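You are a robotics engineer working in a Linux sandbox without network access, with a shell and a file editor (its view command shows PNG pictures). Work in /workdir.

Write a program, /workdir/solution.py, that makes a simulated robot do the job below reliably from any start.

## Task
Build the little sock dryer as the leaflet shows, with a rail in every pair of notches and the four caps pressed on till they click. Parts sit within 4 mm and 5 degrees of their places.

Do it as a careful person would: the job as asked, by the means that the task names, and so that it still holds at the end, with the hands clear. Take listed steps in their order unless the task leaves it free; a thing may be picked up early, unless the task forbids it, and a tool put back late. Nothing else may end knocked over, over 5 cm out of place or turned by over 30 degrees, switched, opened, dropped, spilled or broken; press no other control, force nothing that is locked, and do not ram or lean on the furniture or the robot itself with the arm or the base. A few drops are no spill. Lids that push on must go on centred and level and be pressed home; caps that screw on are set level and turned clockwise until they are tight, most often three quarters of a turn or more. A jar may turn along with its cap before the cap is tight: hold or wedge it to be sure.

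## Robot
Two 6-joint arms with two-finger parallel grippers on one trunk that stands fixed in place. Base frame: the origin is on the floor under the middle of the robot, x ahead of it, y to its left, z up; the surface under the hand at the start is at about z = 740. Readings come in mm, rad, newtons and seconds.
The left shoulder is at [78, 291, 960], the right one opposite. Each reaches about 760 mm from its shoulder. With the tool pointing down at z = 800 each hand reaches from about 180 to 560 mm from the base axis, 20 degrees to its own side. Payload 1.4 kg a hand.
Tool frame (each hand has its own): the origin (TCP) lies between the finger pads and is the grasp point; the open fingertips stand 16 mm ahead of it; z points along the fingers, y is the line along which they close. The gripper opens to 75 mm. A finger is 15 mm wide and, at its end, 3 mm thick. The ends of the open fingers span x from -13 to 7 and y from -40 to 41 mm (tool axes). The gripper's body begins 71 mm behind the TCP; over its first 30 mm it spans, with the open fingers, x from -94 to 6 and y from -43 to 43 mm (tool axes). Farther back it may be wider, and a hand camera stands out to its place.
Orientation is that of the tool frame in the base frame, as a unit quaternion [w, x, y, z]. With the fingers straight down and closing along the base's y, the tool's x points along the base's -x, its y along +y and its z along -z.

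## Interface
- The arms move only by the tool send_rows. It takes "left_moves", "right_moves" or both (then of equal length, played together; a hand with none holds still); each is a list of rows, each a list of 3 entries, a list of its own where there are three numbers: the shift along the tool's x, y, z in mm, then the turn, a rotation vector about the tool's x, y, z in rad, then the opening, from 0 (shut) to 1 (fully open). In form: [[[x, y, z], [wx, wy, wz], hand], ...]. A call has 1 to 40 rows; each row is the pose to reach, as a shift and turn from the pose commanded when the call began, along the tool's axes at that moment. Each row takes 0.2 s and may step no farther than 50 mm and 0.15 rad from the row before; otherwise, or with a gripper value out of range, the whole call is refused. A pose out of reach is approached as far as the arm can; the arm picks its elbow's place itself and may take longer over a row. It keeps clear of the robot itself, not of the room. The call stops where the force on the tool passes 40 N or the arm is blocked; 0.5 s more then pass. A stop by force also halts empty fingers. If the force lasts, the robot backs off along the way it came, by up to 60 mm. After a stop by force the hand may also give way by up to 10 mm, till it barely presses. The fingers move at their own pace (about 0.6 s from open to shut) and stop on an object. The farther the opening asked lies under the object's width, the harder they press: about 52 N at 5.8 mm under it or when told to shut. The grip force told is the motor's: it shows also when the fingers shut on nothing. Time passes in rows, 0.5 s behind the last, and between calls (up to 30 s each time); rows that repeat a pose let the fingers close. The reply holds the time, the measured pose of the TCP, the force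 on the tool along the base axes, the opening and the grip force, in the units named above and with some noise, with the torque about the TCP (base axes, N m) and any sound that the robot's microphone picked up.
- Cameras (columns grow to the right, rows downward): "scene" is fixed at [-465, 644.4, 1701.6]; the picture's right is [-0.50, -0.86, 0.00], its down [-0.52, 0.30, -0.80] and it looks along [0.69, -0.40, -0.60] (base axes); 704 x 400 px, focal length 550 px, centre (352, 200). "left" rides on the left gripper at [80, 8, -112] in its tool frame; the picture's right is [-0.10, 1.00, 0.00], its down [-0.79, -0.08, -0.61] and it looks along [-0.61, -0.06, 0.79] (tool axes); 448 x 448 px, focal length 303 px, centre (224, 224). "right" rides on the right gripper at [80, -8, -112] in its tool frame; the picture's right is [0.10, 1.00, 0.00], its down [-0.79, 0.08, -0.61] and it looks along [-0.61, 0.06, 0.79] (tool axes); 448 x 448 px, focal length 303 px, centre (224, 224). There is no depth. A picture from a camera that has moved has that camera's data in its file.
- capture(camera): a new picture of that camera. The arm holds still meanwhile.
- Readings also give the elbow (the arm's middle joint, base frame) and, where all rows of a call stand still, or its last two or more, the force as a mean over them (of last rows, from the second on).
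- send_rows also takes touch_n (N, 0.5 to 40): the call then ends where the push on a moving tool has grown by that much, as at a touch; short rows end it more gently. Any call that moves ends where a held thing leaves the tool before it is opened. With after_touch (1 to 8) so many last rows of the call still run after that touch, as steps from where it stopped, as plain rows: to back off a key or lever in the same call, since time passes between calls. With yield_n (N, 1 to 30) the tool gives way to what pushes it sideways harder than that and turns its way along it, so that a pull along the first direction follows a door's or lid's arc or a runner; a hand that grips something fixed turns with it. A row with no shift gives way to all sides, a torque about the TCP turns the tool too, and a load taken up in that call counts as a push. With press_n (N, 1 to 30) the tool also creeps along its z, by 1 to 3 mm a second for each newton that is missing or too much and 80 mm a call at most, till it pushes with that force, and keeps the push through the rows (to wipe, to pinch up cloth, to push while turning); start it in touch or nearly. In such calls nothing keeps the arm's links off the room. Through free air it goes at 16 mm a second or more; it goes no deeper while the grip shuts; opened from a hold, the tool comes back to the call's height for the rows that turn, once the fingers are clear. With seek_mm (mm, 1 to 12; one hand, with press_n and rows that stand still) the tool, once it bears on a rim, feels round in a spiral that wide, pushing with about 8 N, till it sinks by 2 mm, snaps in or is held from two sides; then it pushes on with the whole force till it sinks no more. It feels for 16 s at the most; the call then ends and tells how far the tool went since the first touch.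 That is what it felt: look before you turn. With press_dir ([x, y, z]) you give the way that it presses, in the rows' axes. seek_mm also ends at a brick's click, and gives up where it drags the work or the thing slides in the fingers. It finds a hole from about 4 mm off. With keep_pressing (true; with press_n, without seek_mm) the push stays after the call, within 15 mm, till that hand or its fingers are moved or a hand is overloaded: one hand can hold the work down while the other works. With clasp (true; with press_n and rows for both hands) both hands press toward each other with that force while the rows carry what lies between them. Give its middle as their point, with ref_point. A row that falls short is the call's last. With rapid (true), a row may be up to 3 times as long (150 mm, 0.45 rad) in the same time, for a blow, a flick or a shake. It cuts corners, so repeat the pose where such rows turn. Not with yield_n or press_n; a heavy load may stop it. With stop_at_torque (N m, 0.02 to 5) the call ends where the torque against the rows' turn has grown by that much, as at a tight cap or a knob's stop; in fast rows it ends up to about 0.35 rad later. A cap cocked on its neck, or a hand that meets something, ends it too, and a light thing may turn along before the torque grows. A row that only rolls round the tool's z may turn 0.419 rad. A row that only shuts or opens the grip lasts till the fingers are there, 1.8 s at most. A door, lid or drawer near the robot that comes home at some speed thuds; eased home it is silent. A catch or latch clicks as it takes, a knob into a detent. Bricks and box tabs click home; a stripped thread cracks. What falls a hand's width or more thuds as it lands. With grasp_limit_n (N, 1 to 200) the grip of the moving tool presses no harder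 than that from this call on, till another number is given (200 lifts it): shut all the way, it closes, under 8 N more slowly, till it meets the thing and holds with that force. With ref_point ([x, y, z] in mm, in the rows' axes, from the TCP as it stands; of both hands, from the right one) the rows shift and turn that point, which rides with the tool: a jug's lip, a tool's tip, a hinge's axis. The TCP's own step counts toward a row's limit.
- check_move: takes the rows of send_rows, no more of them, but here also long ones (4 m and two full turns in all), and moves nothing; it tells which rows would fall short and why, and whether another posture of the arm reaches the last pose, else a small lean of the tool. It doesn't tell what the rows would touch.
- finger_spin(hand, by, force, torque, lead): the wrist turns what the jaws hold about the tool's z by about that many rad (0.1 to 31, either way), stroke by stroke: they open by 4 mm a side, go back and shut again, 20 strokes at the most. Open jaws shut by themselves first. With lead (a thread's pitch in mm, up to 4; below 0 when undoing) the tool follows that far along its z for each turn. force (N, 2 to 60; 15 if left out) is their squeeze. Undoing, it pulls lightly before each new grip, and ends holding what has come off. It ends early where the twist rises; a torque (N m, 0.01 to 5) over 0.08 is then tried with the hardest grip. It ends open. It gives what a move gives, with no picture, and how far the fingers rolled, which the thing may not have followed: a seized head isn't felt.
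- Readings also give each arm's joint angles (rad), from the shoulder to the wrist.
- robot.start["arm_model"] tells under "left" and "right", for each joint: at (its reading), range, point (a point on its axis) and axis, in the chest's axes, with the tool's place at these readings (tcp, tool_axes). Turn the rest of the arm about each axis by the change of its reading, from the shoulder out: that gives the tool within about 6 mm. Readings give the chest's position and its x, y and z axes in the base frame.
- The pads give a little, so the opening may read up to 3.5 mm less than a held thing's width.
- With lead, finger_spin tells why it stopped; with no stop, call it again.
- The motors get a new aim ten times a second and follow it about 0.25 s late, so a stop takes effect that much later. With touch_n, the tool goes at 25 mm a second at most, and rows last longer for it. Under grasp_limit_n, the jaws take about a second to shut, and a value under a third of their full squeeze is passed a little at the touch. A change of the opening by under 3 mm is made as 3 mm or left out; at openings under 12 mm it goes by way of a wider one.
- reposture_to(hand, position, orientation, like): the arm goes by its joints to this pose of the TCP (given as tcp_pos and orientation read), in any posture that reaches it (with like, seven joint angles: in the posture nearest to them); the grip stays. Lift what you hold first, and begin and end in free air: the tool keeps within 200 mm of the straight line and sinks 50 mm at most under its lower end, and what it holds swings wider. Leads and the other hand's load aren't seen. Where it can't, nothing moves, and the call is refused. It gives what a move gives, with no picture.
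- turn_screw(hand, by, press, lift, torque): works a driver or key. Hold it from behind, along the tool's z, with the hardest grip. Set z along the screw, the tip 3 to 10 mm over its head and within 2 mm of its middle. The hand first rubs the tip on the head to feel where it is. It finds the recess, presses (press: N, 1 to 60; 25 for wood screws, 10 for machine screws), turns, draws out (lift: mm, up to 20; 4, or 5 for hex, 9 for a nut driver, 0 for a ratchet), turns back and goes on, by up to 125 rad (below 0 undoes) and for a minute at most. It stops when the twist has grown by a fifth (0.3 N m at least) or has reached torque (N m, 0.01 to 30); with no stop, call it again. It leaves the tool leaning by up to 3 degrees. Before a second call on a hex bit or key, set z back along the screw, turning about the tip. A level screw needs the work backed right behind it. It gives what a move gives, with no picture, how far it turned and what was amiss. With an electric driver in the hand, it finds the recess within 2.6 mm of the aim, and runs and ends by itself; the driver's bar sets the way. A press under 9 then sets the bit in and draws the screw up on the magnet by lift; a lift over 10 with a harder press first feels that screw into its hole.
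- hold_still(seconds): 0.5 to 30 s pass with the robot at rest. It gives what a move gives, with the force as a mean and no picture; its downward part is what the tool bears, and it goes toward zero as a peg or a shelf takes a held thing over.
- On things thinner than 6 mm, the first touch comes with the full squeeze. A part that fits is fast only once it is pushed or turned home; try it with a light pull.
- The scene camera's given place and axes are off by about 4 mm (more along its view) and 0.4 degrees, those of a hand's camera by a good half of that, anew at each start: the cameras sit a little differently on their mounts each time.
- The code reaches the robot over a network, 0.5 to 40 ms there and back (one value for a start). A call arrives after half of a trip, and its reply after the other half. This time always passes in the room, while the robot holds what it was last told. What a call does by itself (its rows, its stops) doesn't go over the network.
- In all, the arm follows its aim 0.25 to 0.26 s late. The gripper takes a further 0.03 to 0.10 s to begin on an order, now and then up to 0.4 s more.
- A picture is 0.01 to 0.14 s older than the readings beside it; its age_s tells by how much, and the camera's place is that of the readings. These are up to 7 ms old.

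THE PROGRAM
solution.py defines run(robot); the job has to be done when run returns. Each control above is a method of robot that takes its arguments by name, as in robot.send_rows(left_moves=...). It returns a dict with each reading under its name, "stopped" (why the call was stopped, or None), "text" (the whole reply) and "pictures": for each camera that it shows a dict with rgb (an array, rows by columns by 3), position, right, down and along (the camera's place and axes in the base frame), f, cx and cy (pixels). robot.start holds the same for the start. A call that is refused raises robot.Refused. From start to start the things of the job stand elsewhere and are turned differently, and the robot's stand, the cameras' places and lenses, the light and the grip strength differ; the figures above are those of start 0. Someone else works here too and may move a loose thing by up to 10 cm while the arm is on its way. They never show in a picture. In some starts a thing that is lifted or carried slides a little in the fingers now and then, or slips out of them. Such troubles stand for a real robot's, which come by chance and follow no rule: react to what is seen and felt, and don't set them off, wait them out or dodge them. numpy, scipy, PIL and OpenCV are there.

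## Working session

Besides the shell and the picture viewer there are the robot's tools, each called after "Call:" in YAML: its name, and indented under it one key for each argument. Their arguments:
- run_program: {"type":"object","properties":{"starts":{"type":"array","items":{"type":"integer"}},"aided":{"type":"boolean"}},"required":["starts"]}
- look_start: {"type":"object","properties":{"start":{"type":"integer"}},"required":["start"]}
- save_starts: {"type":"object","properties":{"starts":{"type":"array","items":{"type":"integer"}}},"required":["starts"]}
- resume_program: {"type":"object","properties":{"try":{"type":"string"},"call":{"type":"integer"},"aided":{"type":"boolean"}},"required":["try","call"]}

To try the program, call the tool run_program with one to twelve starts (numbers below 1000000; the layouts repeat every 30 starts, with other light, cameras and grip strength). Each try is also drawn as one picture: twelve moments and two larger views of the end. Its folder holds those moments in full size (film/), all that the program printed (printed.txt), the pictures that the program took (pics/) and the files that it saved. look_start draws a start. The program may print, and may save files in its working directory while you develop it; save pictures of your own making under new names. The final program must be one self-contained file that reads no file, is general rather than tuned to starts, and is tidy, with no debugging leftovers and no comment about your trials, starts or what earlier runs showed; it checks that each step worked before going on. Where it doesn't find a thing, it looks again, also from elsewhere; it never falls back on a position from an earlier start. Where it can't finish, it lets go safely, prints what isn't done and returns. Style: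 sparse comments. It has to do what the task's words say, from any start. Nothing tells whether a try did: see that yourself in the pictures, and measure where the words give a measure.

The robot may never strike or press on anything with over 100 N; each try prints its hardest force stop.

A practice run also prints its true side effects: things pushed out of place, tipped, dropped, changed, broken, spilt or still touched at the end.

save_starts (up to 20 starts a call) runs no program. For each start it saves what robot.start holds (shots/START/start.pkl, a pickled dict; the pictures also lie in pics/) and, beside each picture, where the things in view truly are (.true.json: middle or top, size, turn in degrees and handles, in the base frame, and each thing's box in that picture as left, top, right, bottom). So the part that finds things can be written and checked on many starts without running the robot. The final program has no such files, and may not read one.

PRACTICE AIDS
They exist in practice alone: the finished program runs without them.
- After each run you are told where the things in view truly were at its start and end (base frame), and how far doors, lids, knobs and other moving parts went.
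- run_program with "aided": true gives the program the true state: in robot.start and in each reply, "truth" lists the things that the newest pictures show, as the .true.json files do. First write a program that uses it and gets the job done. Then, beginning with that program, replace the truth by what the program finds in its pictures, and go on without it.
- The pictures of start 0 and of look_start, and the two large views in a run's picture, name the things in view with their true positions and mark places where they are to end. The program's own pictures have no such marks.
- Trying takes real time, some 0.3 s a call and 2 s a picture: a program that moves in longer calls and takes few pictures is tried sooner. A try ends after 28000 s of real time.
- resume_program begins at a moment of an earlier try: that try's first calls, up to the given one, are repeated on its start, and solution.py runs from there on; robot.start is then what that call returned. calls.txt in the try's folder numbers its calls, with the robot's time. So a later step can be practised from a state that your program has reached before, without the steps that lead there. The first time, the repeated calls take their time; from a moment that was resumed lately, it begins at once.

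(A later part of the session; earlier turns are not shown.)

```bash
cd /workdir; cut -c1-170 runs/011_start0/log.txt | grep -v travel | head -130
```

```text
[0] mount left 0.77 [-0.6 -0.5  1.2]
[3] mount right 0.75 [0.8 1.2 1.8]
[8] see l ba0:0.97/1060 bo0:0.73/129 tr0:0.92/288 wi0:0.97/234 wi1:0.98/43 ra0:0.99/370 ra1:0.98/352 ra2:0.99/290 ra3:0.96/206 ra4:0.90/66
[10] see l ba0:0.88/215 tr0:0.59/377 ra0:0.97/292 ra1:0.97/327 ra2:0.97/316 ra3:0.97/315 ra4:0.95/329 ra5:0.98/345 ra6:0.97/342 ra7:0.90/369
[12] see l ba0:0.97/1203 bo0:0.67/434 tr0:0.96/213 up2:0.81/231 up3:0.80/55 wi0:0.98/334 wi1:0.95/235 na0:0.89/168 na1:0.01/175 ra0:1.00/448 ra1:1.00/260
[15] see r ba0:0.98/1289 bo0:0.61/224 tr0:0.78/115 wi0:0.96/189 wi1:0.92/110 ra0:0.95/130 ra1:0.91/60
[17] see r ba0:0.97/275 bo0:0.83/874 up0:0.86/369 up1:0.83/356 up2:0.92/348 up3:0.90/331 wi0:0.93/330 wi1:0.97/420 na0:0.90/305 na1:0.00/308
[19] see r ba0:0.98/1368 bo0:0.80/135 tr0:0.81/221 wi0:0.95/209 ra0:0.97/252 ra1:0.94/216 ra2:0.94/178 ra3:0.88/145 ra4:0.83/111 ra5:0.88/76 ra6:0.75/46
[20] CHECKPOINT seen clock 69 real 50 cpu 12
[23] see l ba0:0.98/713 bo0:0.92/48 tr0:0.92/85
[24] take settle 1.2
[25] take at [-0.5  3.1 -0.4  0.1  0.1  0.2]
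[26] take at [-1.5 -0.2 -0.7 -1.   0.4 -0.1]
[27] gap 11.5 12.0
[29] slid [19.1  4.2  0.2  0.3 -3.5  1.7]
[32] see l ba0:0.96/705 bo0:0.77/185 wi0:0.93/354 wi1:0.96/151
[34] see l ba0:0.89/1165 bo0:0.72/503 tr0:0.47/128 up0:0.92/251 up1:0.78/233 up2:0.43/44 wi0:0.96/285 wi1:0.97/165 na0:0.84/74 na1:0.01/95 ra0:0.98/185 ra1:0.97/70
[34] [439.5 126.9 740. ] 0.48
[34] CHECKPOINT upright clock 107 real 86 cpu 20
[34] MOVE left up0 4.42 13 [[ -0.8  -0.   -0.6]
 [149.2   0.  129.3]]
[37] see l bo0:0.94/32 up0:0.96/465 up1:0.90/467 up2:0.98/510 up3:0.94/480
[39] take settle 1.0
[40] take at [ 2.1  1.3 -0.6  0.3  0.   0.6]
[41] take at [ 0.7  0.6 -1.3  0.2  0.3  0.2]
[42] gap 11.7 13
[43] lifted gap 11.7
[46] see l tr0:0.54/106 up0:0.69/315 ra0:0.92/116 ra1:0.94/128 ra2:0.95/138 ra3:0.85/105 ra4:0.81/51
[46] doubt 2.10 misfit [-3.6 -2.5 40.5  0.   0.9]
[47] watch expects 0.84 of 17
[48] see r ba0:0.94/1415 tr0:0.48/190 up0:0.94/378 wi0:0.98/68 ra0:0.77/310 ra1:0.65/286 ra2:0.65/277 ra3:0.95/144 ra4:0.93/137 ra5:0.79/129 ra6:0.71/122 ra7:0.69/116
[48] doubt 0.65 misfit [-3.7 -2.8 41.8  0.   0.7]
[48] doubt 0.65 misfit [-3.7 -2.8 41.8  0.   0.7]
[49] hover [-2.5  0.5 34.5  0.   0.3]
[51] settle 0.77 [ 0.3 -0.4 37.6  0.   0.3]
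[52] lower 37.6 -> 25.3 F 0 [-0.8 -0.6 25.3  0.   0.1] f [ 0.  -0.8  0.8]
[53] lower 25.3 -> 1.2 F 0 [-0.3  0.1  1.2  0.   0.1] f [ 0.  -0.2  1.2]
[54] lower 1.2 -> -1.4 F 0 [ 3.1  0.7 -1.4  0.   0.5] f [ 0.6 -2.3  7. ]
[55] lower -1.4 -> -2.1 F 0 [ 3.1  0.5 -2.1  0.   0.6] f [-0.2 -0.8  5.4]
[56] lower -2.1 -> -2.8 F 2 [ 2.9  0.7 -2.8  0.   0.5] f [ 1.7 -1.9  7.4]
[57] lower -2.8 -> -3.5 F 5 [ 2.1  0.1 -3.5  0.   0.4] f [ 0.1 -0.9  9.6]
[58] lower -3.5 -> -5.0 F 10 [ 0.9 -0.1 -5.   0.   0.1] f [-0.7 -0.5 14.1]
[59] see r ba0:0.94/1387 tr0:0.52/188 up0:0.87/338 wi0:1.00/57 ra0:0.80/319 ra1:0.66/288 ra2:0.67/279 ra3:0.97/144 ra4:0.95/137 ra5:0.89/131 ra6:0.75/123 ra7:0.77/118
[59] pressed [ 0.  -1.2 -1.1  0.   0.8]
[63] see l tr0:0.75/126 up0:0.92/424 ra0:0.94/168 ra1:0.91/180 ra2:0.94/184 ra3:0.93/136 ra4:0.88/85 ra5:0.74/39
[64] see r ba0:0.96/1381 tr0:0.47/185 up0:0.92/385 wi0:1.00/57 ra0:0.80/320 ra1:0.67/289 ra2:0.65/274 ra3:0.97/145 ra4:0.96/135 ra5:0.84/129 ra6:0.68/123 ra7:0.75/118
[64] DONE [0.1 0.2 0.3 0.  0.2]
[64] CHECKPOINT upright clock 165 real 144 cpu 27
[64] MOVE left up1 4.98 13 [[ -0.9  -0.   -0.5]
 [140.4   0.   84.5]]
[67] see l up1:0.80/497 up2:0.91/389 up3:0.95/526
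[69] take settle 1.5
[70] take at [ 0.5  1.  -0.2  0.1 -0.   0.1]
[70] take at [ 0.5  1.  -0.2  0.1 -0.   0.1]
[71] gap 11.5 13
[72] lifted gap 11.5
[75] see l tr0:0.58/52 up0:0.82/437 up1:0.80/239 ra0:0.77/78 ra1:0.76/81 ra2:0.74/44
[75] doubt 2.71 misfit [-1.7 -0.2 43.6  0.   1.1]
[77] watch expects 1.04 of 3
[78] see r ba0:0.95/899 bo0:0.64/133 up0:0.88/577 up1:0.86/218 wi0:0.90/105
[78] doubt 0.70 misfit [-0.1  0.2 43.3  0.   0.7]
[78] doubt 0.70 misfit [-0.1  0.2 43.3  0.   0.7]
[79] hover [ 0.1  2.2 34.   0.   0.4]
[80] settle 0.97 [ 0.1  0.8 34.1  0.   0.3]
[81] lower 34.1 -> 23.4 F 0 [ 1.4  1.2 23.4  0.   0.3] f [ 1.4 -0.6  1.3]
[82] lower 23.4 -> 1.3 F 0 [1.9 0.8 1.3 0.  0.2] f [ 1.6 -0.4  0.9]
[83] lower 1.3 -> 1.1 F 0 [4.7 4.7 1.1 0.  1.6] f [-0.1 -2.   7.2]
[84] lower 1.1 -> -0.0 F 2 [ 2.5  1.7 -0.   0.   0.6] f [-4.2  4.3  1.8]
[85] lower -0.0 -> -1.2 F 5 [ 2.9  0.3 -1.2  0.   0.6] f [ 0.  -1.7 11.2]
[86] lower -1.2 -> -3.4 F 10 [ 1.1  1.7 -3.4  0.   0.4] f [-1.5  0.4 13.2]
[87] lower -3.4 -> -3.3 F 8 [ 2.4  1.5 -3.3  0.   0.5] f [ 0.   0.3 13.2]
[88] lower -3.3 -> -4.8 F 14 [-0.1  2.7 -4.8  0.   0.5] f [-2.   2.8 15.5]
[89] see r ba0:0.92/885 bo0:0.76/133 up0:0.86/580 up1:0.02/270 wi0:0.96/94
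[89] pressed [ 0.1  3.  -4.8  0.   0.5]
[93] see l tr0:0.71/91 up0:0.88/361 up1:0.81/490 ra0:0.92/168 ra1:0.80/126 ra2:0.79/86 ra3:0.61/42
[94] see r ba0:0.93/886 bo0:0.76/133 up0:0.88/580 up1:0.78/254 wi0:0.94/91
[94] DONE [0.7 0.1 0.1 0.  0.1]
[94] CHECKPOINT upright clock 232 real 203 cpu 35
[94] MOVE right up2 3.39 13 [[ -0.5  -0.   -0.9]
 [ 96.5   0.  173.5]]
[98] see r ba0:0.98/159 bo0:0.48/295 up2:0.99/474 up3:0.98/344 wi0:0.96/322 wi1:0.97/302 na0:0.99/183 na1:0.00/137
[99] take settle 1.4
[100] take at [ 0.6  1.5 -0.7  0.2  0.2 -0.2]
[100] take at [ 0.6  1.5 -0.7  0.2  0.2 -0.2]
[101] gap 11.7 13
[102] lifted gap 11.7
[105] see r ba0:0.97/420 tr0:0.83/344 up0:1.00/55 up2:0.86/370 ra0:0.94/273 ra1:0.93/224 ra2:0.95/213 ra3:0.90/187 ra4:0.87/140 ra5:0.87/109 ra6:0.81/81 ra7:0.79/87
[105] doubt 0.97 misfit [-2.4 -6.7 36.7  0.   1.8]
[107] watch expects 0.54 of 17
[108] see l ba0:0.93/1328 bo0:0.84/280 up0:0.82/76 up1:0.67/44 up2:0.93/395 wi0:0.92/362 wi1:0.86/203 na0:0.79/97 na1:0.00/31
[108] doubt 0.42 misfit [-2.7 -6.  36.4  0.   1.4]
[108] doubt 0.42 misfit [-2.7 -6.  36.4  0.   1.4]
[109] hover [-2.3 -4.5 32.   0.   1.1]
[114] settle 0.75 [ 0.1  0.7 36.2  0.   0.2]
[115] lower 36.2 -> 20.5 F 0 [-0.5  0.3 20.5  0.   0.2] f [2.1 6.5 1.7]
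[116] lower 20.5 -> 0.5 F 0 [-0.5  0.3  0.5  0.   0.1] f [2.4 5.5 3.4]
[117] lower 0.5 -> -0.4 F 0 [-0.1  0.5 -0.4  0.   0.4] f [1.5 3.6 6.9]
[118] lower -0.4 -> -0.1 F 2 [-0.   0.9 -0.1  0.   0.4] f [-3.9 -5.9  1.2]
[119] lower -0.1 -> -0.9 F 5 [-0.2  0.2 -0.9  0.   0.3] f [-1.  -2.5  6.8]
[120] lower -0.9 -> -1.9 F 10 [-1.8  0.2 -1.9  0.   0.2] f [-1.7 -3.8 10.5]
[121] lower -1.9 -> -3.7 F 14 [-2.9 -1.6 -3.7  0.   0.2] f [-0.6  0.1 20.2]
[122] lower -3.7 -> -3.6 F 13 [-3.2 -1.2 -3.6  0.   0.4] f [-2.2 -0.6 16.7]
[123] lower -3.6 -> -3.6 F 14 [-2.7 -1.5 -3.6  0.   0.3] f [-2.6 -4.6 16. ]
[124] see l ba0:0.95/1314 bo0:0.82/285 up0:0.81/71 up1:0.88/39 up2:0.97/330 wi0:0.93/323 wi1:0.76/123
[124] pressed [ 0.5 -0.2 -1.5  0.   0.3]
[128] see r ba0:0.97/528 tr0:0.76/267 up0:0.90/157 up2:0.97/498 ra0:0.95/259 ra1:0.96/211 ra2:0.89/159 ra3:0.83/122 ra4:0.88/105 ra5:0.90/69 ra6:0.93/46 ra7:0.84/54
[129] see l ba0:0.94/1314 bo0:0.81/282 up0:0.86/68 up1:0.83/39 up2:0.99/370 wi0:0.95/349 wi1:0.82/207 na0:0.81/113 na1:0.00/35
[129] DONE [0.2 0.1 0.2 0.  0. ]
[129] CHECKPOINT upright clock 304 real 271 cpu 43
[129] MOVE right up3 3.2 13 [[ -0.6  -0.   -0.8]
 [124.8   0.  153.7]]
[131] see r bo0:0.10/157 up3:0.96/473 wi0:0.24/47
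[132] take settle 2.0
[133] take at [ 0.5  2.4 -2.  -0.1  0.1  0.2]
[134] take at [-0.7  0.5 -1.5 -0.6  0.5 -0.2]
[135] gap 11.7 13
[136] lifted gap 11.7
[139] see r tr0:1.00/118 up2:0.98/462 up3:0.92/336 ra0:0.94/81 ra1:0.93/94 ra2:0.85/104 ra3:0.81/111 ra4:0.76/123 ra5:0.76/128 ra6:0.72/124 ra7:0.60/60
[139] doubt 1.34 misfit [-0.9 -3.9 39.5 -0.   0.7]
[139] watch expects 0.57 of 17
[140] see l ba0:0.94/1252 bo0:0.88/221 up0:0.89/71 up1:0.92/39 up2:0.96/371 up3:0.58/303 wi0:0.94/338 wi1:0.88/125 na0:0.91/100
[140] doubt 0.53 misfit [-0.  -3.4 39.8 -0.   0.3]
[140] doubt 0.53 misfit [-0.  -3.4 39.8 -0.   0.3]
[141] hover [ 1.2  1.  40.1 -0.   0.4]
[143] settle 0.81 [ 0.7 -0.4 36.7 -0.   0.2]
[144] lower 36.7 -> 21.7 F 0 [ 0.2  0.8 21.7 -0.   0.2] f [4.2 3.7 1.4]
[145] lower 21.7 -> 0.6 F 0 [ 0.1  0.9  0.6 -0.   0.3] f [3.9 3.4 2.8]
[146] lower 0.6 -> -1.1 F 0 [-0.   1.1 -1.1 -0.   0.4] f [ 3.3  1.  10. ]
[147] lower -1.1 -> -1.1 F 0 [-0.2  1.8 -1.1 -0.   0.5] f [2.3 0.3 9.4]
[148] lower -1.1 -> -1.3 F 2 [-0.1  1.6 -1.3 -0.   0.4] f [ 0.1 -1.7  7.3]
```

View /workdir/runs/011_start0/film.png

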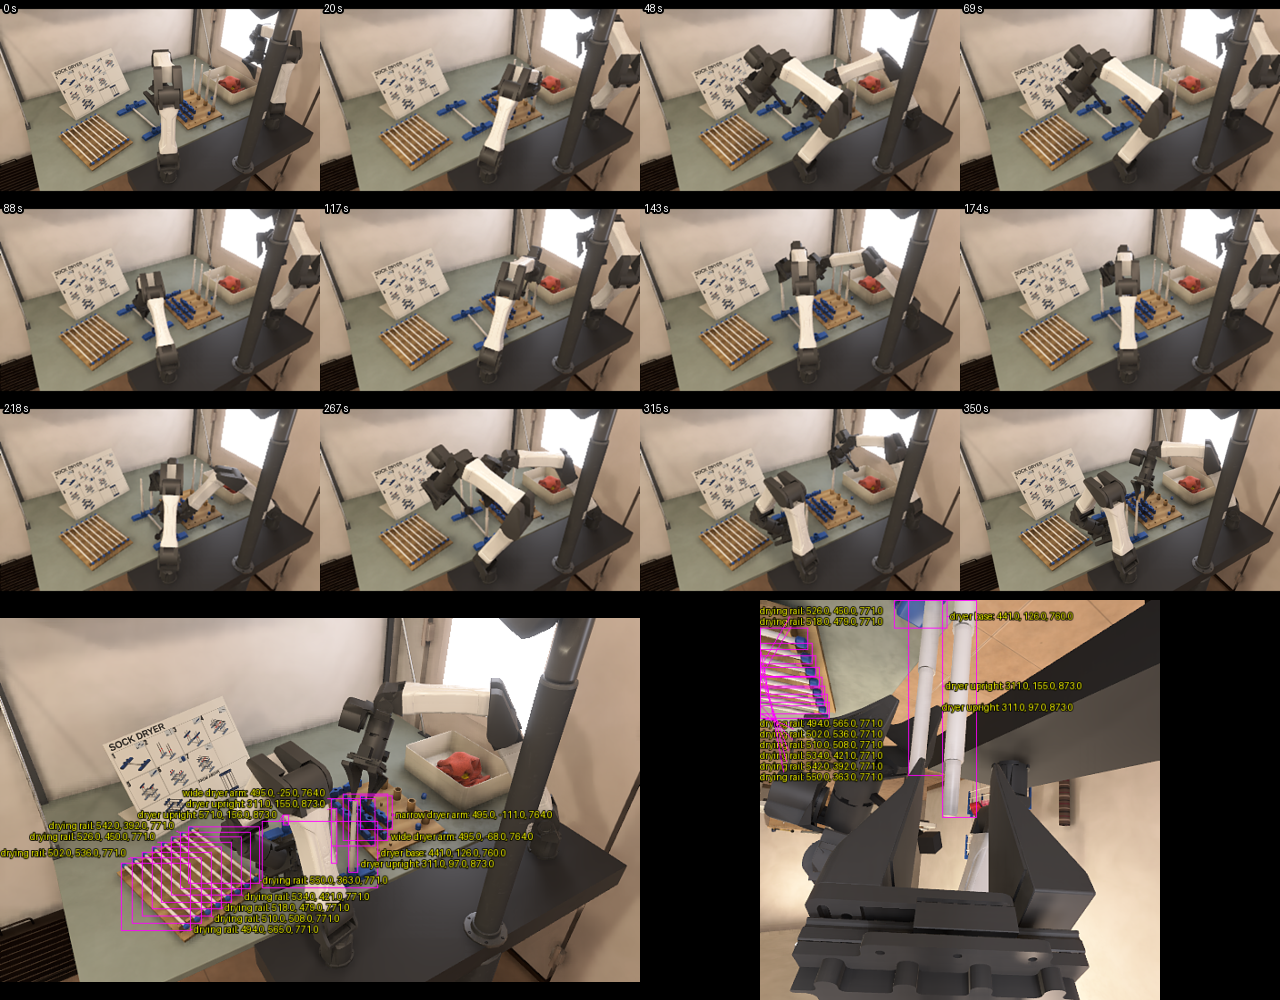

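```bash
cd /workdir && ls && wc -l src/*.py dev/*.py
```

```text
dev
pics
runs
shots
solution.py
src
start0
v
   146 src/a_kin.py
   210 src/b_space.py
   192 src/c_shapes.py
   193 src/d_view.py
   244 src/e_arm.py
   189 src/f_world.py
   278 src/g_plan.py
   238 src/i_work.py
     8 dev/c1.py
    29 dev/c2.py
    19 dev/c3.py
    11 dev/c4.py
    21 dev/c5.py
    50 dev/c6.py
    34 dev/c7.py
    18 dev/c8.py
    19 dev/c9.py
    47 dev/cal0.py
    10 dev/f1.py
    36 dev/f2.py
    22 dev/f3.py
    22 dev/fake.py
    31 dev/gen_cal.py
    85 dev/geo0.py
    59 dev/harness.py
    10 dev/k1.py
    13 dev/k2.py
    94 dev/kin0.py
    19 dev/lay.py
     2 dev/lib.py
    40 dev/models0.py
    22 dev/mont.py
     7 dev/ov.py
     2 dev/p1.py
    22 dev/p2.py
     8 dev/p3.py
    13 dev/plot.py
    19 dev/seed.py
    22 dev/t1.py
    11 dev/top.py
  2515 total
```

```bash
cd /workdir && cat src/a_kin.py src/b_space.py src/c_shapes.py
```

```text
"""Builds the little sock dryer with two soft arms and their hand cameras. Units: mm, rad, N."""
import copy

import cv2
import numpy as np
from scipy import ndimage
from scipy.linalg import block_diag
from scipy.spatial.transform import Rotation

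PI = np.pi
DEG = PI / 180
RNG = np.random.default_rng(1)
TABLE = 740.0


# ---------------------------------------------------------------- poses (4 x 4, stackable)

def shift(x=0.0, y=0.0, z=0.0):
    x, y, z = np.broadcast_arrays(x, y, z)
    m = np.zeros(x.shape + (4, 4)) + np.eye(4)
    m[..., 0, 3], m[..., 1, 3], m[..., 2, 3] = x, y, z
    return m


def shift_by(v):
    return shift(*np.moveaxis(np.asarray(v, float), -1, 0))


def rot(axis, angle):
    c, s = np.cos(angle), np.sin(angle)
    i, j = (axis + 1) % 3, (axis + 2) % 3
    m = np.zeros(np.shape(angle) + (4, 4)) + np.eye(4)
    m[..., i, i], m[..., i, j], m[..., j, i], m[..., j, j] = c, -s, s, c
    return m


def inv(m):
    out = np.zeros(m.shape) + np.eye(4)
    out[..., :3, :3] = np.swapaxes(m[..., :3, :3], -1, -2)
    out[..., :3, 3] = -(out[..., :3, :3] @ m[..., :3, 3:])[..., 0]
    return out


def apply(m, points):
    points = np.asarray(points, float)
    if points.ndim == 1:
        return m[..., :3, :3] @ points + m[..., :3, 3]
    return points @ np.swapaxes(m[..., :3, :3], -1, -2) + m[..., None, :3, 3]


def twist(d):
    d = np.asarray(d, float)
    m = shift_by(d[..., :3])
    m[..., :3, :3] = Rotation.from_rotvec(d[..., 3:].reshape(-1, 3)).as_matrix().reshape(d.shape[:-1] + (3, 3))
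    return m


def untwist(m):
    turn = Rotation.from_matrix(m[..., :3, :3].reshape(-1, 3, 3)).as_rotvec().reshape(m.shape[:-2] + (3,))
    return np.concatenate([m[..., :3, 3], turn], -1)


def between(start, end, count):
    step = untwist(inv(start) @ end)
    return start @ twist(np.linspace(0 * step, step, count + 1))


def adjoint(m):
    r = m[:3, :3]
    return np.block([[r, np.cross(m[:3, 3], r.T).T], [np.zeros((3, 3)), r]])


def norm(v):
    return np.linalg.norm(v, axis=-1)


def unit(v):
    return v / np.maximum(norm(v), 1e-9)[..., None]


def heading(m):
    return np.arctan2(m[..., 1, 0], m[..., 0, 0])


def wrap(angle, period=2 * PI):
    return (angle + period / 2) % period - period / 2


# ---------------------------------------------------------------- arm kinematics

HANDS = ("left", "right")
OTHER = {"left": "right", "right": "left"}
SIDE = {"left": 1, "right": -1}
ROOT = {hand: np.array([60.0, 300.0 * SIDE[hand], 960.0]) for hand in HANDS}
LINKS = [shift(), shift(20), shift(z=264), shift(245, 0, 60), shift(z=-74), shift()]
AXES = [2, 1, 1, 1, 0, 2]
DOWN = rot(1, PI)
FLANGE = DOWN @ shift(44, 0, 166.3)
LOWEST = np.array([-2.5, -1.536, -1.536, -3.107, -1.536, -2.059])
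HIGHEST = np.array([2.5, 2.059, 1.484, -0.035, 1.536, 2.059])
PARKED = {hand: np.array([0.45 * SIDE[hand], -0.45, 0.1, -0.3, 0, 0]) for hand in HANDS}


def frames(hand, q):
    """The six link frames and the tool frame."""
    frame, out = shift(*ROOT[hand]), []
    for j in range(6):
        frame = frame @ LINKS[j] @ rot(AXES[j], q[..., j])
        out.append(frame)
    return np.stack(out + [frame @ FLANGE], -3)


def fk(hand, q):
    return frames(hand, q)[..., 6, :, :]


def ik(hand, tool, margin=0.0):
    """Joint angles for tool poses; NaN where out of reach."""
    wrist = tool @ inv(FLANGE)
    w = wrist[..., :3, 3] - ROOT[hand]
    yaw = np.arctan2(w[..., 1], w[..., 0])
    r = rot(2, -yaw) @ wrist
    pitch = wrap(np.arctan2(r[..., 0, 2], r[..., 2, 2]) + PI / 4) - PI / 4
    x = np.hypot(w[..., 0], w[..., 1]) - 20 + 74 * np.sin(pitch)
    z = w[..., 2] + 74 * np.cos(pitch)
    upper, fore = 264, np.hypot(245, 60)
    cos = (x * x + z * z - upper ** 2 - fore ** 2) / (2 * upper * fore)
    bend = np.arccos(np.clip(cos, -1, 1))
    shoulder = np.arctan2(x, z) - np.arctan2(fore * np.sin(bend), upper + fore * np.cos(bend))
    elbow = bend - np.arctan2(245, 60)
    q = np.stack([yaw, shoulder, elbow, pitch - shoulder - elbow,
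                  np.arcsin(np.clip(-r[..., 1, 2], -1, 1)), np.arctan2(r[..., 1, 0], r[..., 1, 1])], -1)
    good = (np.abs(cos) < 1) & (bend > 4 * margin) & ((q > LOWEST + margin) & (q < HIGHEST - margin)).all(-1)
    return np.where(good[..., None], q, np.nan)


def jacobian(hand, q, point=None):
    f = frames(hand, q)
    axes = np.stack([f[..., j, :3, AXES[j]] for j in range(6)], -2)
    point = f[..., 6, :3, 3] if point is None else point
    lever = np.asarray(point)[..., None, :] - f[..., :6, :3, 3]
    return np.swapaxes(np.concatenate([np.cross(axes, lever), axes], -1), -1, -2)


def reachable(q):
    return ~np.isnan(q).any(-1)
# ---------------------------------------------------------------- collisions and paths

def beads(start, end, radius, count):
    return np.c_[np.linspace(start, end, count), np.full(count, radius)]


class Cluster:
    """Balls (x, y, z, radius) that ride on one of the arm's frames."""

    def __init__(self, frame, *balls):
        self.frame = frame
        self.balls = np.vstack(balls).astype(float)
        self.points = np.c_[self.balls[:, :3], np.ones(len(self.balls))].T
        self.centre = (self.balls[:, :3].min(0) + self.balls[:, :3].max(0)) / 2
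        self.radius = (norm(self.balls[:, :3] - self.centre) + self.balls[:, 3]).max()


# x, z and radius of the balls that fill one finger
FINGER = np.array([(4, 14, 2), (0, 14, 2), (-4, 14, 2), (4, 9, 2.3), (-2, 9, 2.3), (-8, 9, 2.3), (4, 3, 2.8), (-4, 3, 2.8),
                   (-12, 3, 2.8), (3, -5, 3.7), (-7, -5, 3.7), (-18, -5, 3.7), (2, -15, 5), (-11, -15, 5), (-24, -15, 5),
                   (0, -27, 7), (-17, -27, 7), (-35, -27, 7), (-2, -42, 9), (-21, -42, 9), (-40, -41, 9), (-56, -45, 8),
                   (-4, -59, 12), (-28, -59, 12), (-50, -59, 12), (-70, -58, 11), (-86, -61, 9)])


def arm_clusters(hand):
    side = SIDE[hand]
    fingers = [Cluster(6, np.c_[FINGER[:, 0], s * FINGER[:, 2], FINGER[:, 1:]]) for s in (-1, 1)]
    body = Cluster(6, *[beads((-80, y, -84), (-8, y, -84), 19, 4) for y in (-29, 0, 29)])
    camera = Cluster(6, beads((-10, 0, -125), (70, 7 * side, -119), 7, 6), [84, 8 * side, -117, 19])
    wrist = Cluster(6, beads((-44, 0, -115), (-44, 0, -170), 31, 3))
    motors = Cluster(3, [0, 0, 0, 44], beads((45, 0, -30), (62, 0, -74), 38, 2))
    fore = Cluster(2, beads((60, 0, 55), (215, 0, 60), 36, 5), [0, 0, 0, 50])
    upper = Cluster(1, beads((0, 0, 50), (0, 0, 220), 42, 5))
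    return fingers + [body, camera, wrist, motors, fore, upper]


def block(x0, x1, y0, y1, z0, z1, rounding=0.0):
    """A rounded box as (pose, half sizes of its core, rounding, whether it is round about its z)."""
    low, high = np.array([x0, y0, z0], float), np.array([x1, y1, z1], float)
    return shift_by((low + high) / 2), np.maximum((high - low) / 2 - rounding, 0), rounding, False


def stud(x, y, radius, z0, z1, rounding=0.5):
    return block(x - radius, x + radius, y - radius, y + radius, z0, z1, rounding)[:3] + (True,)


def moved(pose, blocks):
    return [(pose @ b[0],) + b[1:] for b in blocks]


def arm_blocks(hand, q, gap, extra=()):
    f = frames(hand, q)
    camera = 8 * SIDE[hand]
    out = moved(f[1], [block(-42, 42, -42, 42, -42, 306, 42)]) + moved(f[2], [block(-45, 285, -40, 40, -20, 100, 36)])
    out += moved(f[3], [block(-35, 95, -40, 40, -110, 38, 33)])
    out += moved(f[6], [block(-75, -13, -31, 31, -200, -90, 30), block(-96, 8, -45, 45, -102, -66, 5),
                        block(-10, 103, camera - 19, camera + 19, -136, -98, 18)])
    for x0, z0, z1, thick in ((-13, 0, 16, 5), (-28, -15, 0, 9), (-55, -38, -15, 16), (-94, -66, -38, 24)):
        out += moved(f[6], [block(x0, 7, y, y + thick, z0, z1, 2) for y in (gap / 2, -gap / 2 - thick)])
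    return out + moved(f[6], extra)


ROBOT_BLOCKS = [block(-110, 166, -470, 470, 700, 876, 5), block(-110, -20, -45, 45, 800, 1800, 45)]
ROBOT_BLOCKS += [block(10, 110, y - 50, y + 50, 800, 1010, 50) for y in (-300, 300)]


class Space:
    """Clearance of one arm, and of what it holds, from a set of rounded boxes."""

    def __init__(self, hand, blocks, gap=75.0, load=None, horizon=40.0):
        self.hand, self.gap, self.load, self.horizon = hand, gap, load, horizon
        self.clusters = arm_clusters(hand)
        poses, self.half, self.rounding, self.round = map(np.array, zip(*ROBOT_BLOCKS, *blocks))
        self.local, self.centres = inv(poses), poses[:, :3, 3]
        self.extent = (np.abs(poses[:, :3, :3]) @ self.half[..., None])[..., 0] + self.rounding[:, None]

    def distance(self, cluster, poses, first=0):
        if len(poses) > 500:
            return np.concatenate([self.distance(cluster, half, first) for half in np.array_split(poses, 2)])
        out = np.full(len(poses), self.horizon)
        if not len(poses):
            return out
        centres, reach = apply(poses, cluster.centre), cluster.radius + self.horizon
        apart = np.maximum(centres.min(0) - self.centres, self.centres - centres.max(0)) - self.extent
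        near = first + np.flatnonzero(norm(np.maximum(apart[first:], 0)) < reach)
        beyond = np.maximum(np.abs(centres - self.centres[near, None]) - self.extent[near, None], 0)
        b, n = np.nonzero(np.einsum("bnk,bnk->bn", beyond, beyond) < reach ** 2)
        b = near[b]
        x, y, z = np.moveaxis(np.abs(self.local[b, :3] @ poses[n] @ cluster.points), 1, 0)
        half, turned = self.half[b].T[..., None], self.round[b, None]
        x, y, z = np.where(turned, np.hypot(x, y), x) - half[0], np.where(turned, 0, y) - half[1], z - half[2]
        d = np.sqrt(np.maximum(x, 0) ** 2 + np.maximum(y, 0) ** 2 + np.maximum(z, 0) ** 2)
        d += np.minimum(np.maximum(np.maximum(x, y), z), 0) - cluster.balls[:, 3]
        np.minimum.at(out, n, d.min(1) - self.rounding[b])
        return out

    def finger_distance(self, tools, gap, first=0):
        return np.minimum(*[self.distance(c, tools @ shift(y=s * gap / 2), first) for c, s in zip(self.clusters, (-1, 1))])

    def clearances(self, q, gap=None):
        """Per configuration: the fingers', the rest of the arm's, and the load's clearance."""
        f = frames(self.hand, np.atleast_2d(q))
        fingers = self.finger_distance(f[:, 6], self.gap if gap is None else gap)
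        rest = np.min([self.distance(c, f[:, c.frame], len(ROBOT_BLOCKS) * (c.frame < 3)) for c in self.clusters[2:]], 0)
        load = np.full(len(f), self.horizon)
        if self.load is not None:
            load = self.distance(self.load, f[:, 6])
            points = apply(f[:, 6], self.load.balls[::3, :3])
            for c in self.clusters[-3:]:
                apart = norm(points[:, :, None] - apply(f[:, c.frame], c.balls[:, :3])[:, None]) - c.balls[:, 3]
                load = np.minimum(load, apart.min((1, 2)) - 10)
        return np.stack([fingers, rest, load], -1)

    def clearance(self, q):
        return self.clearances(q).min(-1)

    def stride(self, a, b):
        return np.abs(b - a) @ np.array([550, 550, 480, 330, 280, 170.0])

    def free(self, a, b, need):
        n = int(self.stride(a, b) / 22) + 2
        return (self.clearance(np.linspace(a, b, n)) >= need).all()

    def paced(self, path):
        """Rows along a path: short where it is narrow and at the end."""
        along = np.r_[0, np.cumsum([self.stride(a, b) + 1e-6 for a, b in zip(path, path[1:])])]
        def at(s):
            return np.stack([np.interp(s, along, joint) for joint in np.transpose(path)], -1)
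        fine = np.linspace(0, along[-1], int(along[-1] / 10) + 2)
        pace = np.clip(2 * self.clearance(at(fine)) - 10, 12, 70)
        pace[-1] = 6
        pace = (pace + 0.4 * np.abs(fine - fine[:, None])).min(1)
        rows = [0.0]
        while rows[-1] < along[-1]:
            rows.append(rows[-1] + np.interp(rows[-1], fine, pace))
        return at(rows[1:])

    def escape(self, q, need):
        """A short way from q to where the clearance is at least need, without getting closer to anything."""
        have = np.minimum(self.clearances(q)[0], need)
        if have.min() >= need:
            return [q]
        tool = fk(self.hand, q)
        ways = unit(np.vstack([[0, 0, 1], -tool[:3, 2], [0, 0, 1] - tool[:3, 2], RNG.normal(size=(30, 3)) + [0, 0, 0.7]]))
        steps = np.arange(1, 21) * 7.0
        best, best_score = [q], have.min() - 20
        for way in ways:
            line = ik(self.hand, shift_by(steps[:, None] * way) @ tool, 0.02)
            line = line[:np.argmin(np.r_[reachable(line), False])]
            if len(line):
                d = self.clearances(line)
                count = np.argmin(np.r_[(d >= np.minimum(have - 0.7, 8)).all(1), False])
                score = np.minimum(d[:count].min(1), need) - steps[:count] / 50
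                if count and score.max() > best_score:
                    best, best_score = [q] + list(line[:score.argmax() + 1]), score.max()
            if best_score > need - 1.5:
                break
        return best

    def path(self, start, goal, need=22.0):
        """Joint waypoints from start to goal, or None."""
        out, back = self.escape(start, need), self.escape(goal, need)[::-1]
        least = min(need, self.clearance(out[-1])[0], self.clearance(back[0])[0]) - 1
        if self.free(start, goal, min(need, self.clearance([start, goal]).min() - 0.5)) and len(out + back) < 6:
            return [start, goal]
        for wanted in (least, min(least, 12)):
            middle = self.connect(out[-1], back[0], wanted)
            if middle:
                return out + middle[1:-1] + back
        return None

    def connect(self, start, goal, need):
        if self.free(start, goal, need):
            return [start, goal]
        trees = [([start], [-1]), ([goal], [-1])]
        for turn in range(500):
            centre = start + RNG.random() * (goal - start) + np.array([0, -0.35, -0.15, 0, 0, 0])
            aim = np.clip(centre + RNG.normal(size=6) * min(0.2 + turn / 150, 0.8), LOWEST + 0.08, HIGHEST - 0.08)
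            for k in (turn % 2, 1 - turn % 2):
                nodes, parents = trees[k]
                near = int(np.argmin(self.stride(np.array(nodes), aim)))
                line = np.linspace(nodes[near], aim, int(self.stride(nodes[near], aim) / 22) + 2)
                count = np.argmin(np.r_[self.clearance(line) >= need, False])
                if count < min(3, len(line)):
                    break
                aim = line[count - 1]
                nodes.append(aim)
                parents.append(near)
                if k != turn % 2 and count == len(line):
                    return self.shorten(self.branch(*trees[0])[::-1] + self.branch(*trees[1])[1:], need)
        return None

    @staticmethod
    def branch(nodes, parents):
        out, k = [], len(nodes) - 1
        while k >= 0:
            out.append(nodes[k])
            k = parents[k]
        return out

    def shorten(self, path, need):
        for _ in range(25):
            if len(path) < 3:
                break
            i, j = np.sort(RNG.choice(len(path) - 1, 2, replace=False))
            a, b = (path[k] + RNG.choice([end, RNG.random()]) * (path[k + 1] - path[k]) for k, end in ((i, 0), (j, 1)))
            if self.free(a, b, need):
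                path = path[:i + 1] + [a, b] + path[j + 1:]
                path = [p for k, p in enumerate(path) if k == 0 or np.abs(p - path[k - 1]).max() > 1e-6]
        return path
# ---------------------------------------------------------------- shapes of the things

BLUE, WHITE, WOOD, DARK = range(4)
ALONG_X = (2, 0, 1)


class Solid:
    """A convex body lofted through rings of equally many points."""

    def __init__(self, rings, colour):
        v = np.array(rings, float)
        w = np.roll(v, -1, 1)
        middle = v.mean((0, 1))
        sides = unit(np.cross(w[1:] - v[:-1], v[1:] - w[:-1]))
        sides *= np.sign(((v[:-1] - middle) * sides).sum(-1, keepdims=True))
        ends = [unit(np.cross(v[i] - v[i].mean(0), w[i] - v[i].mean(0)).sum(0)) for i in (0, -1)]
        ends = [np.tile(e * np.sign((v[i, 0] - middle) @ e), (1, v.shape[1], 1)) for e, i in zip(ends, (0, -1))]
        faces = np.concatenate([ends[0], sides, ends[1]])
        pairs = ((v, v[:-1]), (w, v[1:]), (faces[:-1], sides), (faces[1:], np.roll(sides, 1, 1)))
        self.edges = np.stack([np.concatenate(pair).reshape(-1, 3) for pair in pairs])
        self.colour = colour
        self.corners = v.reshape(-1, 3)
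        self.normals = np.vstack([ends[0][0, :1], sides.reshape(-1, 3), ends[1][0, :1]])
        self.offsets = (self.normals @ self.corners.T).max(1)


def ring(radius, z, centre=(0, 0), count=24):
    t = np.arange(count) * 2 * PI / count
    radius = radius * 2 / (1 + np.cos(PI / count))
    return np.c_[centre[0] + radius * np.cos(t), centre[1] + radius * np.sin(t), np.full(count, z)]


def lathe(profile, colour, centre=(0, 0), axes=(0, 1, 2), count=24):
    return Solid([ring(r, z, centre, count)[:, axes] for r, z in profile], colour)


def box(x0, x1, y0, y1, z0, z1, colour):
    return Solid([[(x0, y0, z), (x1, y0, z), (x1, y1, z), (x0, y1, z)] for z in (z0, z1)], colour)


def pillow(x, y, half_x, half_y, z0, z1, r, colour):
    def layer(q, z):
        return [(x + sx * (half_x - r) + q * np.cos(t), y + sy * (half_y - r) + q * np.sin(t), z)
                for k, (sx, sy) in enumerate(((1, 1), (-1, 1), (-1, -1), (1, -1))) for t in PI / 2 * (k + np.arange(4) / 3)]
    steps = np.arange(4) * PI / 6.5
    return Solid([layer(r * np.cos(t), z0 + r - r * np.sin(t)) for t in steps[::-1]]
                 + [layer(r * np.cos(t), z1 - r + r * np.sin(t)) for t in steps], colour)


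class Shape:
    """Solids to see and to hide things, with points along their edges; blocks and balls to collide."""

    def __init__(self, solids, rims=(), blocks=(), balls=None, spacing=3.0):
        self.solids, self.blocks, self.balls = solids, list(blocks), balls
        self.corners = np.vstack([s.corners for s in solids])
        self.starts = np.cumsum([0] + [len(s.corners) for s in solids[:-1]])
        self.middle = (self.corners.min(0) + self.corners.max(0)) / 2
        self.size = norm(self.corners - self.middle).max()
        if not spacing:
            return
        edges = [s.edges for s in solids]
        for radius, z, centre, up in rims:
            v = ring(radius, z, centre)
            edges.append(np.stack([v, np.roll(v, -1, 0), 0 * v + (0, 0, up), 0 * v + (0, 0, up)]))
        owner = np.concatenate([np.full(e.shape[1], k) for k, e in enumerate(edges)])
        a, b, normal_a, normal_b = np.concatenate(edges, 1)
        counts = np.ceil(norm(b - a) / spacing - 1e-6).astype(int)
        edge = np.repeat(np.arange(len(a)), counts)
        points = a[edge] + np.concatenate([(np.arange(n) + 0.5) / max(n, 1) for n in counts])[:, None] * (b - a)[edge]
        keep = np.ones(len(edge), bool)
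        for k, s in enumerate(solids):
            keep &= ((points @ s.normals.T - s.offsets).max(1) > 0.05) | (owner[edge] == k) | (owner[edge] >= len(solids))
        edge = edge[keep]
        self.points, self.steps = points[keep], (b - a)[edge] / counts[edge, None]
        self.normal_a, self.normal_b = normal_a[edge], normal_b[edge]
        self.colour = np.array([s.colour for s in solids] + [BLUE] * len(rims))[owner[edge]]
        self.crease = ((self.normal_a * self.normal_b).sum(1) < 0.5) | (owner[edge] >= len(solids))


FOOT_X, SOCKET_Y = 130.0, 29.0
SOCKET_TOP, SOCKET_FLOOR = 39.9, 8.0
UPRIGHT_LENGTH = 251.0
SHOULDER = {"wide": 115.0, "narrow": 215.0}
ARM_HALF = {"wide": 109.0, "narrow": 74.0}
NOTCHES = {"wide": (-95, -60, 0, 60, 95), "narrow": (-60, 0, 60)}
ARM_HEIGHT, NOTCH_FLOOR = 26.0, 13.2
CAP_HEIGHT, CAP_RADIUS, CAP_DEPTH = 20.0, 9.0, 10.0
BOARD_TOP, BOARD_UPRIGHTS = 11.0, (-105, -35, 35, 105)
TRAY_RAILS, TRAY_RAIL_Z = 30.0 * np.arange(8) - 105, 31.0


def base_shape():
    solids = [lathe([(5.9, -FOOT_X), (5.9, FOOT_X)], WHITE, (0, 9.1), ALONG_X)]
    rims, blocks, balls = [], [block(-FOOT_X, FOOT_X, -6, 6, 2.7, 14.7, 6)], [beads((-110, 0, 9), (110, 0, 9), 6, 12)]
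    for x in (-FOOT_X, FOOT_X):
        solids += [pillow(x, 0, 18.95, 99.9, 1.2, 8.2, 2.5, BLUE), pillow(x, 0, 15, 16.6, 5, 24, 3.5, BLUE)]
        blocks += [block(x - 19, x + 19, -100, 100, 0, 20, 2), block(x - 15, x + 15, -17, 17, 0, 24, 2)]
        balls += [beads((x + s, -90, 10), (x + s, 90, 10), 10, 12) for s in (-9, 9)]
        for s in (-1, 1):
            solids += [pillow(x, s * 70.5, 17.3, 26.6, 5, 19.8, 5.5, BLUE),
                       lathe([(12.35, 7), (12.35, SOCKET_TOP)], BLUE, (x, s * SOCKET_Y))]
            rims.append((9.8, SOCKET_TOP, (x, s * SOCKET_Y), 1))
            blocks.append(stud(x, s * SOCKET_Y, 12.5, 0, 40))
    return Shape(solids, rims, blocks, np.vstack(balls))


def upright_shape():
    low, high, top = SHOULDER["wide"], SHOULDER["narrow"], UPRIGHT_LENGTH
    solids = [lathe([(7, 0), (8, 1), (8, low)], WHITE), lathe([(6.55, low - 1), (6.55, high)], WHITE),
              lathe([(5.05, high - 1), (5.05, top - 1.5), (3.55, top)], WHITE)]
    sections = ((8, 0, low), (6.5, low, high), (5, high, top))
    blocks = [stud(0, 0, r, z0, z1) for r, z0, z1 in sections]
    balls = [beads((0, 0, z0 + r), (0, 0, z1 - r), r, int((z1 - z0) / 9)) for r, z0, z1 in sections]
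    return Shape(solids, (), blocks, np.vstack(balls))


def arm_shape(kind):
    half, notches, top = ARM_HALF[kind], list(NOTCHES[kind]), ARM_HEIGHT
    solids, rims = [box(-half, half, -5.9, 5.9, 0, NOTCH_FLOOR, BLUE)], []
    blocks = [block(-half, half, -6, 6, 0, NOTCH_FLOOR, 1)]
    for a, b in zip([None] + notches, notches + [None]):
        outline = [(-half, top), (-half, NOTCH_FLOOR)] if a is None else [(a + 6.8, top), (a + 4.42, 21.5), (a + 4.42, NOTCH_FLOOR)]
        outline += [(half, NOTCH_FLOOR), (half, top)] if b is None else [(b - 4.42, NOTCH_FLOOR), (b - 4.42, 21.5), (b - 6.8, top)]
        solids.append(Solid([[(x, y, z) for x, z in outline] for y in (-5.9, 5.9)], BLUE))
        blocks.append(block(outline[1][0], outline[-2][0], -6, 6, 0, top, 1))
    balls = [beads((6 - half, 0, z), (half - 6, 0, z), 6, int(half / 5)) for z in (6, 20)]
    for x in (-SOCKET_Y, SOCKET_Y):
        solids.append(lathe([(11.35, 0), (11.35, top)], BLUE, (x, 0)))
        rims.append((6.6 if kind == "wide" else 5.1, top, (x, 0), 1))
        blocks.append(stud(x, 0, 11.5, 0, top))
        balls.append([(x, 0, 13, 12)])
    return Shape(solids, rims, blocks, np.vstack(balls), 2.5)


def rail_shape():
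    solids = [lathe([(3.95, -145), (3.95, 145)], WHITE, axes=ALONG_X)]
    solids += [lathe([(4.1, s * 138.6), (6.3, s * 141), (6.3, s * 148.8), (4.1, s * 150.8)], BLUE, axes=ALONG_X) for s in (-1, 1)]
    blocks = [block(-145, 145, -4, 4, -4, 4, 4), block(138, 151, -6.5, 6.5, -6.5, 6.5, 5), block(-151, -138, -6.5, 6.5, -6.5, 6.5, 5)]
    return Shape(solids, (), blocks, np.vstack([beads((-135, 0, 0), (135, 0, 0), 4, 34), beads((-145, 0, 0), (145, 0, 0), 6.5, 2)]), 4.0)


def cap_shape():
    solid = lathe([(CAP_RADIUS, 0), (CAP_RADIUS, CAP_HEIGHT - 3), (5.5, CAP_HEIGHT)], BLUE)
    return Shape([solid], [(6.5, 0, (0, 0), -1)], [stud(0, 0, CAP_RADIUS, 0, CAP_HEIGHT)], beads((0, 0, 9), (0, 0, 11), 9, 2), 1.5)


def board_shape():
    solids = [box(-160, 160, -30, 220, 2.7, 10.4, WOOD)]
    blocks = [block(-160, 160, -30, 220, -20, BOARD_TOP)]
    for x in BOARD_UPRIGHTS:
        solids.append(lathe([(12.35, 10), (12.35, 47)], WOOD, (x, 0)))
        blocks.append(stud(x, 0, 12.5, 0, 47))
    for y in (66, 109, 152, 195):
        solids.append(lathe([(3.4, 10), (3.4, 18.7)], WOOD, (-135, y), count=12))
        blocks += [stud(x, y, 3.5, 0, 19) for x in (-135, -SOCKET_Y, SOCKET_Y)]
    return Shape(solids, (), blocks, spacing=4.0)


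def tray_shape():
    blocks = [block(-160, 160, -125, 125, -20, 10.5)] + [block(x - 5, x + 5, -122, 122, 0, 26.5) for x in (-131, 131)]
    blocks += [block(x - 5, x + 5, y - 10, y + 10, 0, 38, 1) for x in (-131, 131) for y in 30.0 * np.arange(9) - 120]
    return Shape([box(-159.8, 159.8, -124.7, 124.7, 2.7, 10.4, WOOD)], (), blocks, spacing=5.0)


def hand_shape(gap):
    """What hides things from a hand's camera: fingers and body, a little enlarged."""
    levels = ((17.5, -7, 7.5, 4.5), (6, -14, 7.5, 6), (-15, -31, 8, 11.5), (-38, -56, 9, 17.5), (-55, -95, 9, 23), (-68, -95, 9, 25))
    solids = [box(-96, 7, -70, 70, -102, -62, DARK)]
    for s in (-1, 1):
        inner = s * (gap / 2 - 0.5)
        rings = [[(x0, inner, z), (x1, inner, z), (x1, inner + s * t, z), (x0, inner + s * t, z)] for z, x0, x1, t in levels]
        solids += [Solid(pair, DARK) for pair in zip(rings, rings[1:])]
    return Shape(solids, spacing=0)


def fingertips_shape():
    levels = ((16, -2.7, 5.7, 2.9), (13.3, -7, 7, 2.3), (4, -15, 7, 3.6))
    rings = np.array([[(x0, 37.5, z), (x1, 37.5, z), (x1, 37.5 + t, z), (x0, 37.5 + t, z)] for z, x0, x1, t in levels])
    return Shape([Solid(rings * (1, s, 1), DARK) for s in (-1, 1)], spacing=1.0)


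def block_shape(blocks):
    solids = []
    for m, half, rounding, _ in blocks:
        x, y, z = half + rounding
        solids.append(Solid([apply(m, [(-x, -y, h), (x, -y, h), (x, y, h), (-x, y, h)]) for h in (-z, z)], DARK))
    return Shape(solids, spacing=0)


SHAPES = {"base": base_shape(), "upright": upright_shape(), "wide": arm_shape("wide"), "narrow": arm_shape("narrow"),
          "rail": rail_shape(), "cap": cap_shape(), "board": board_shape(), "tray": tray_shape(),
          "fingertips": fingertips_shape()}
```

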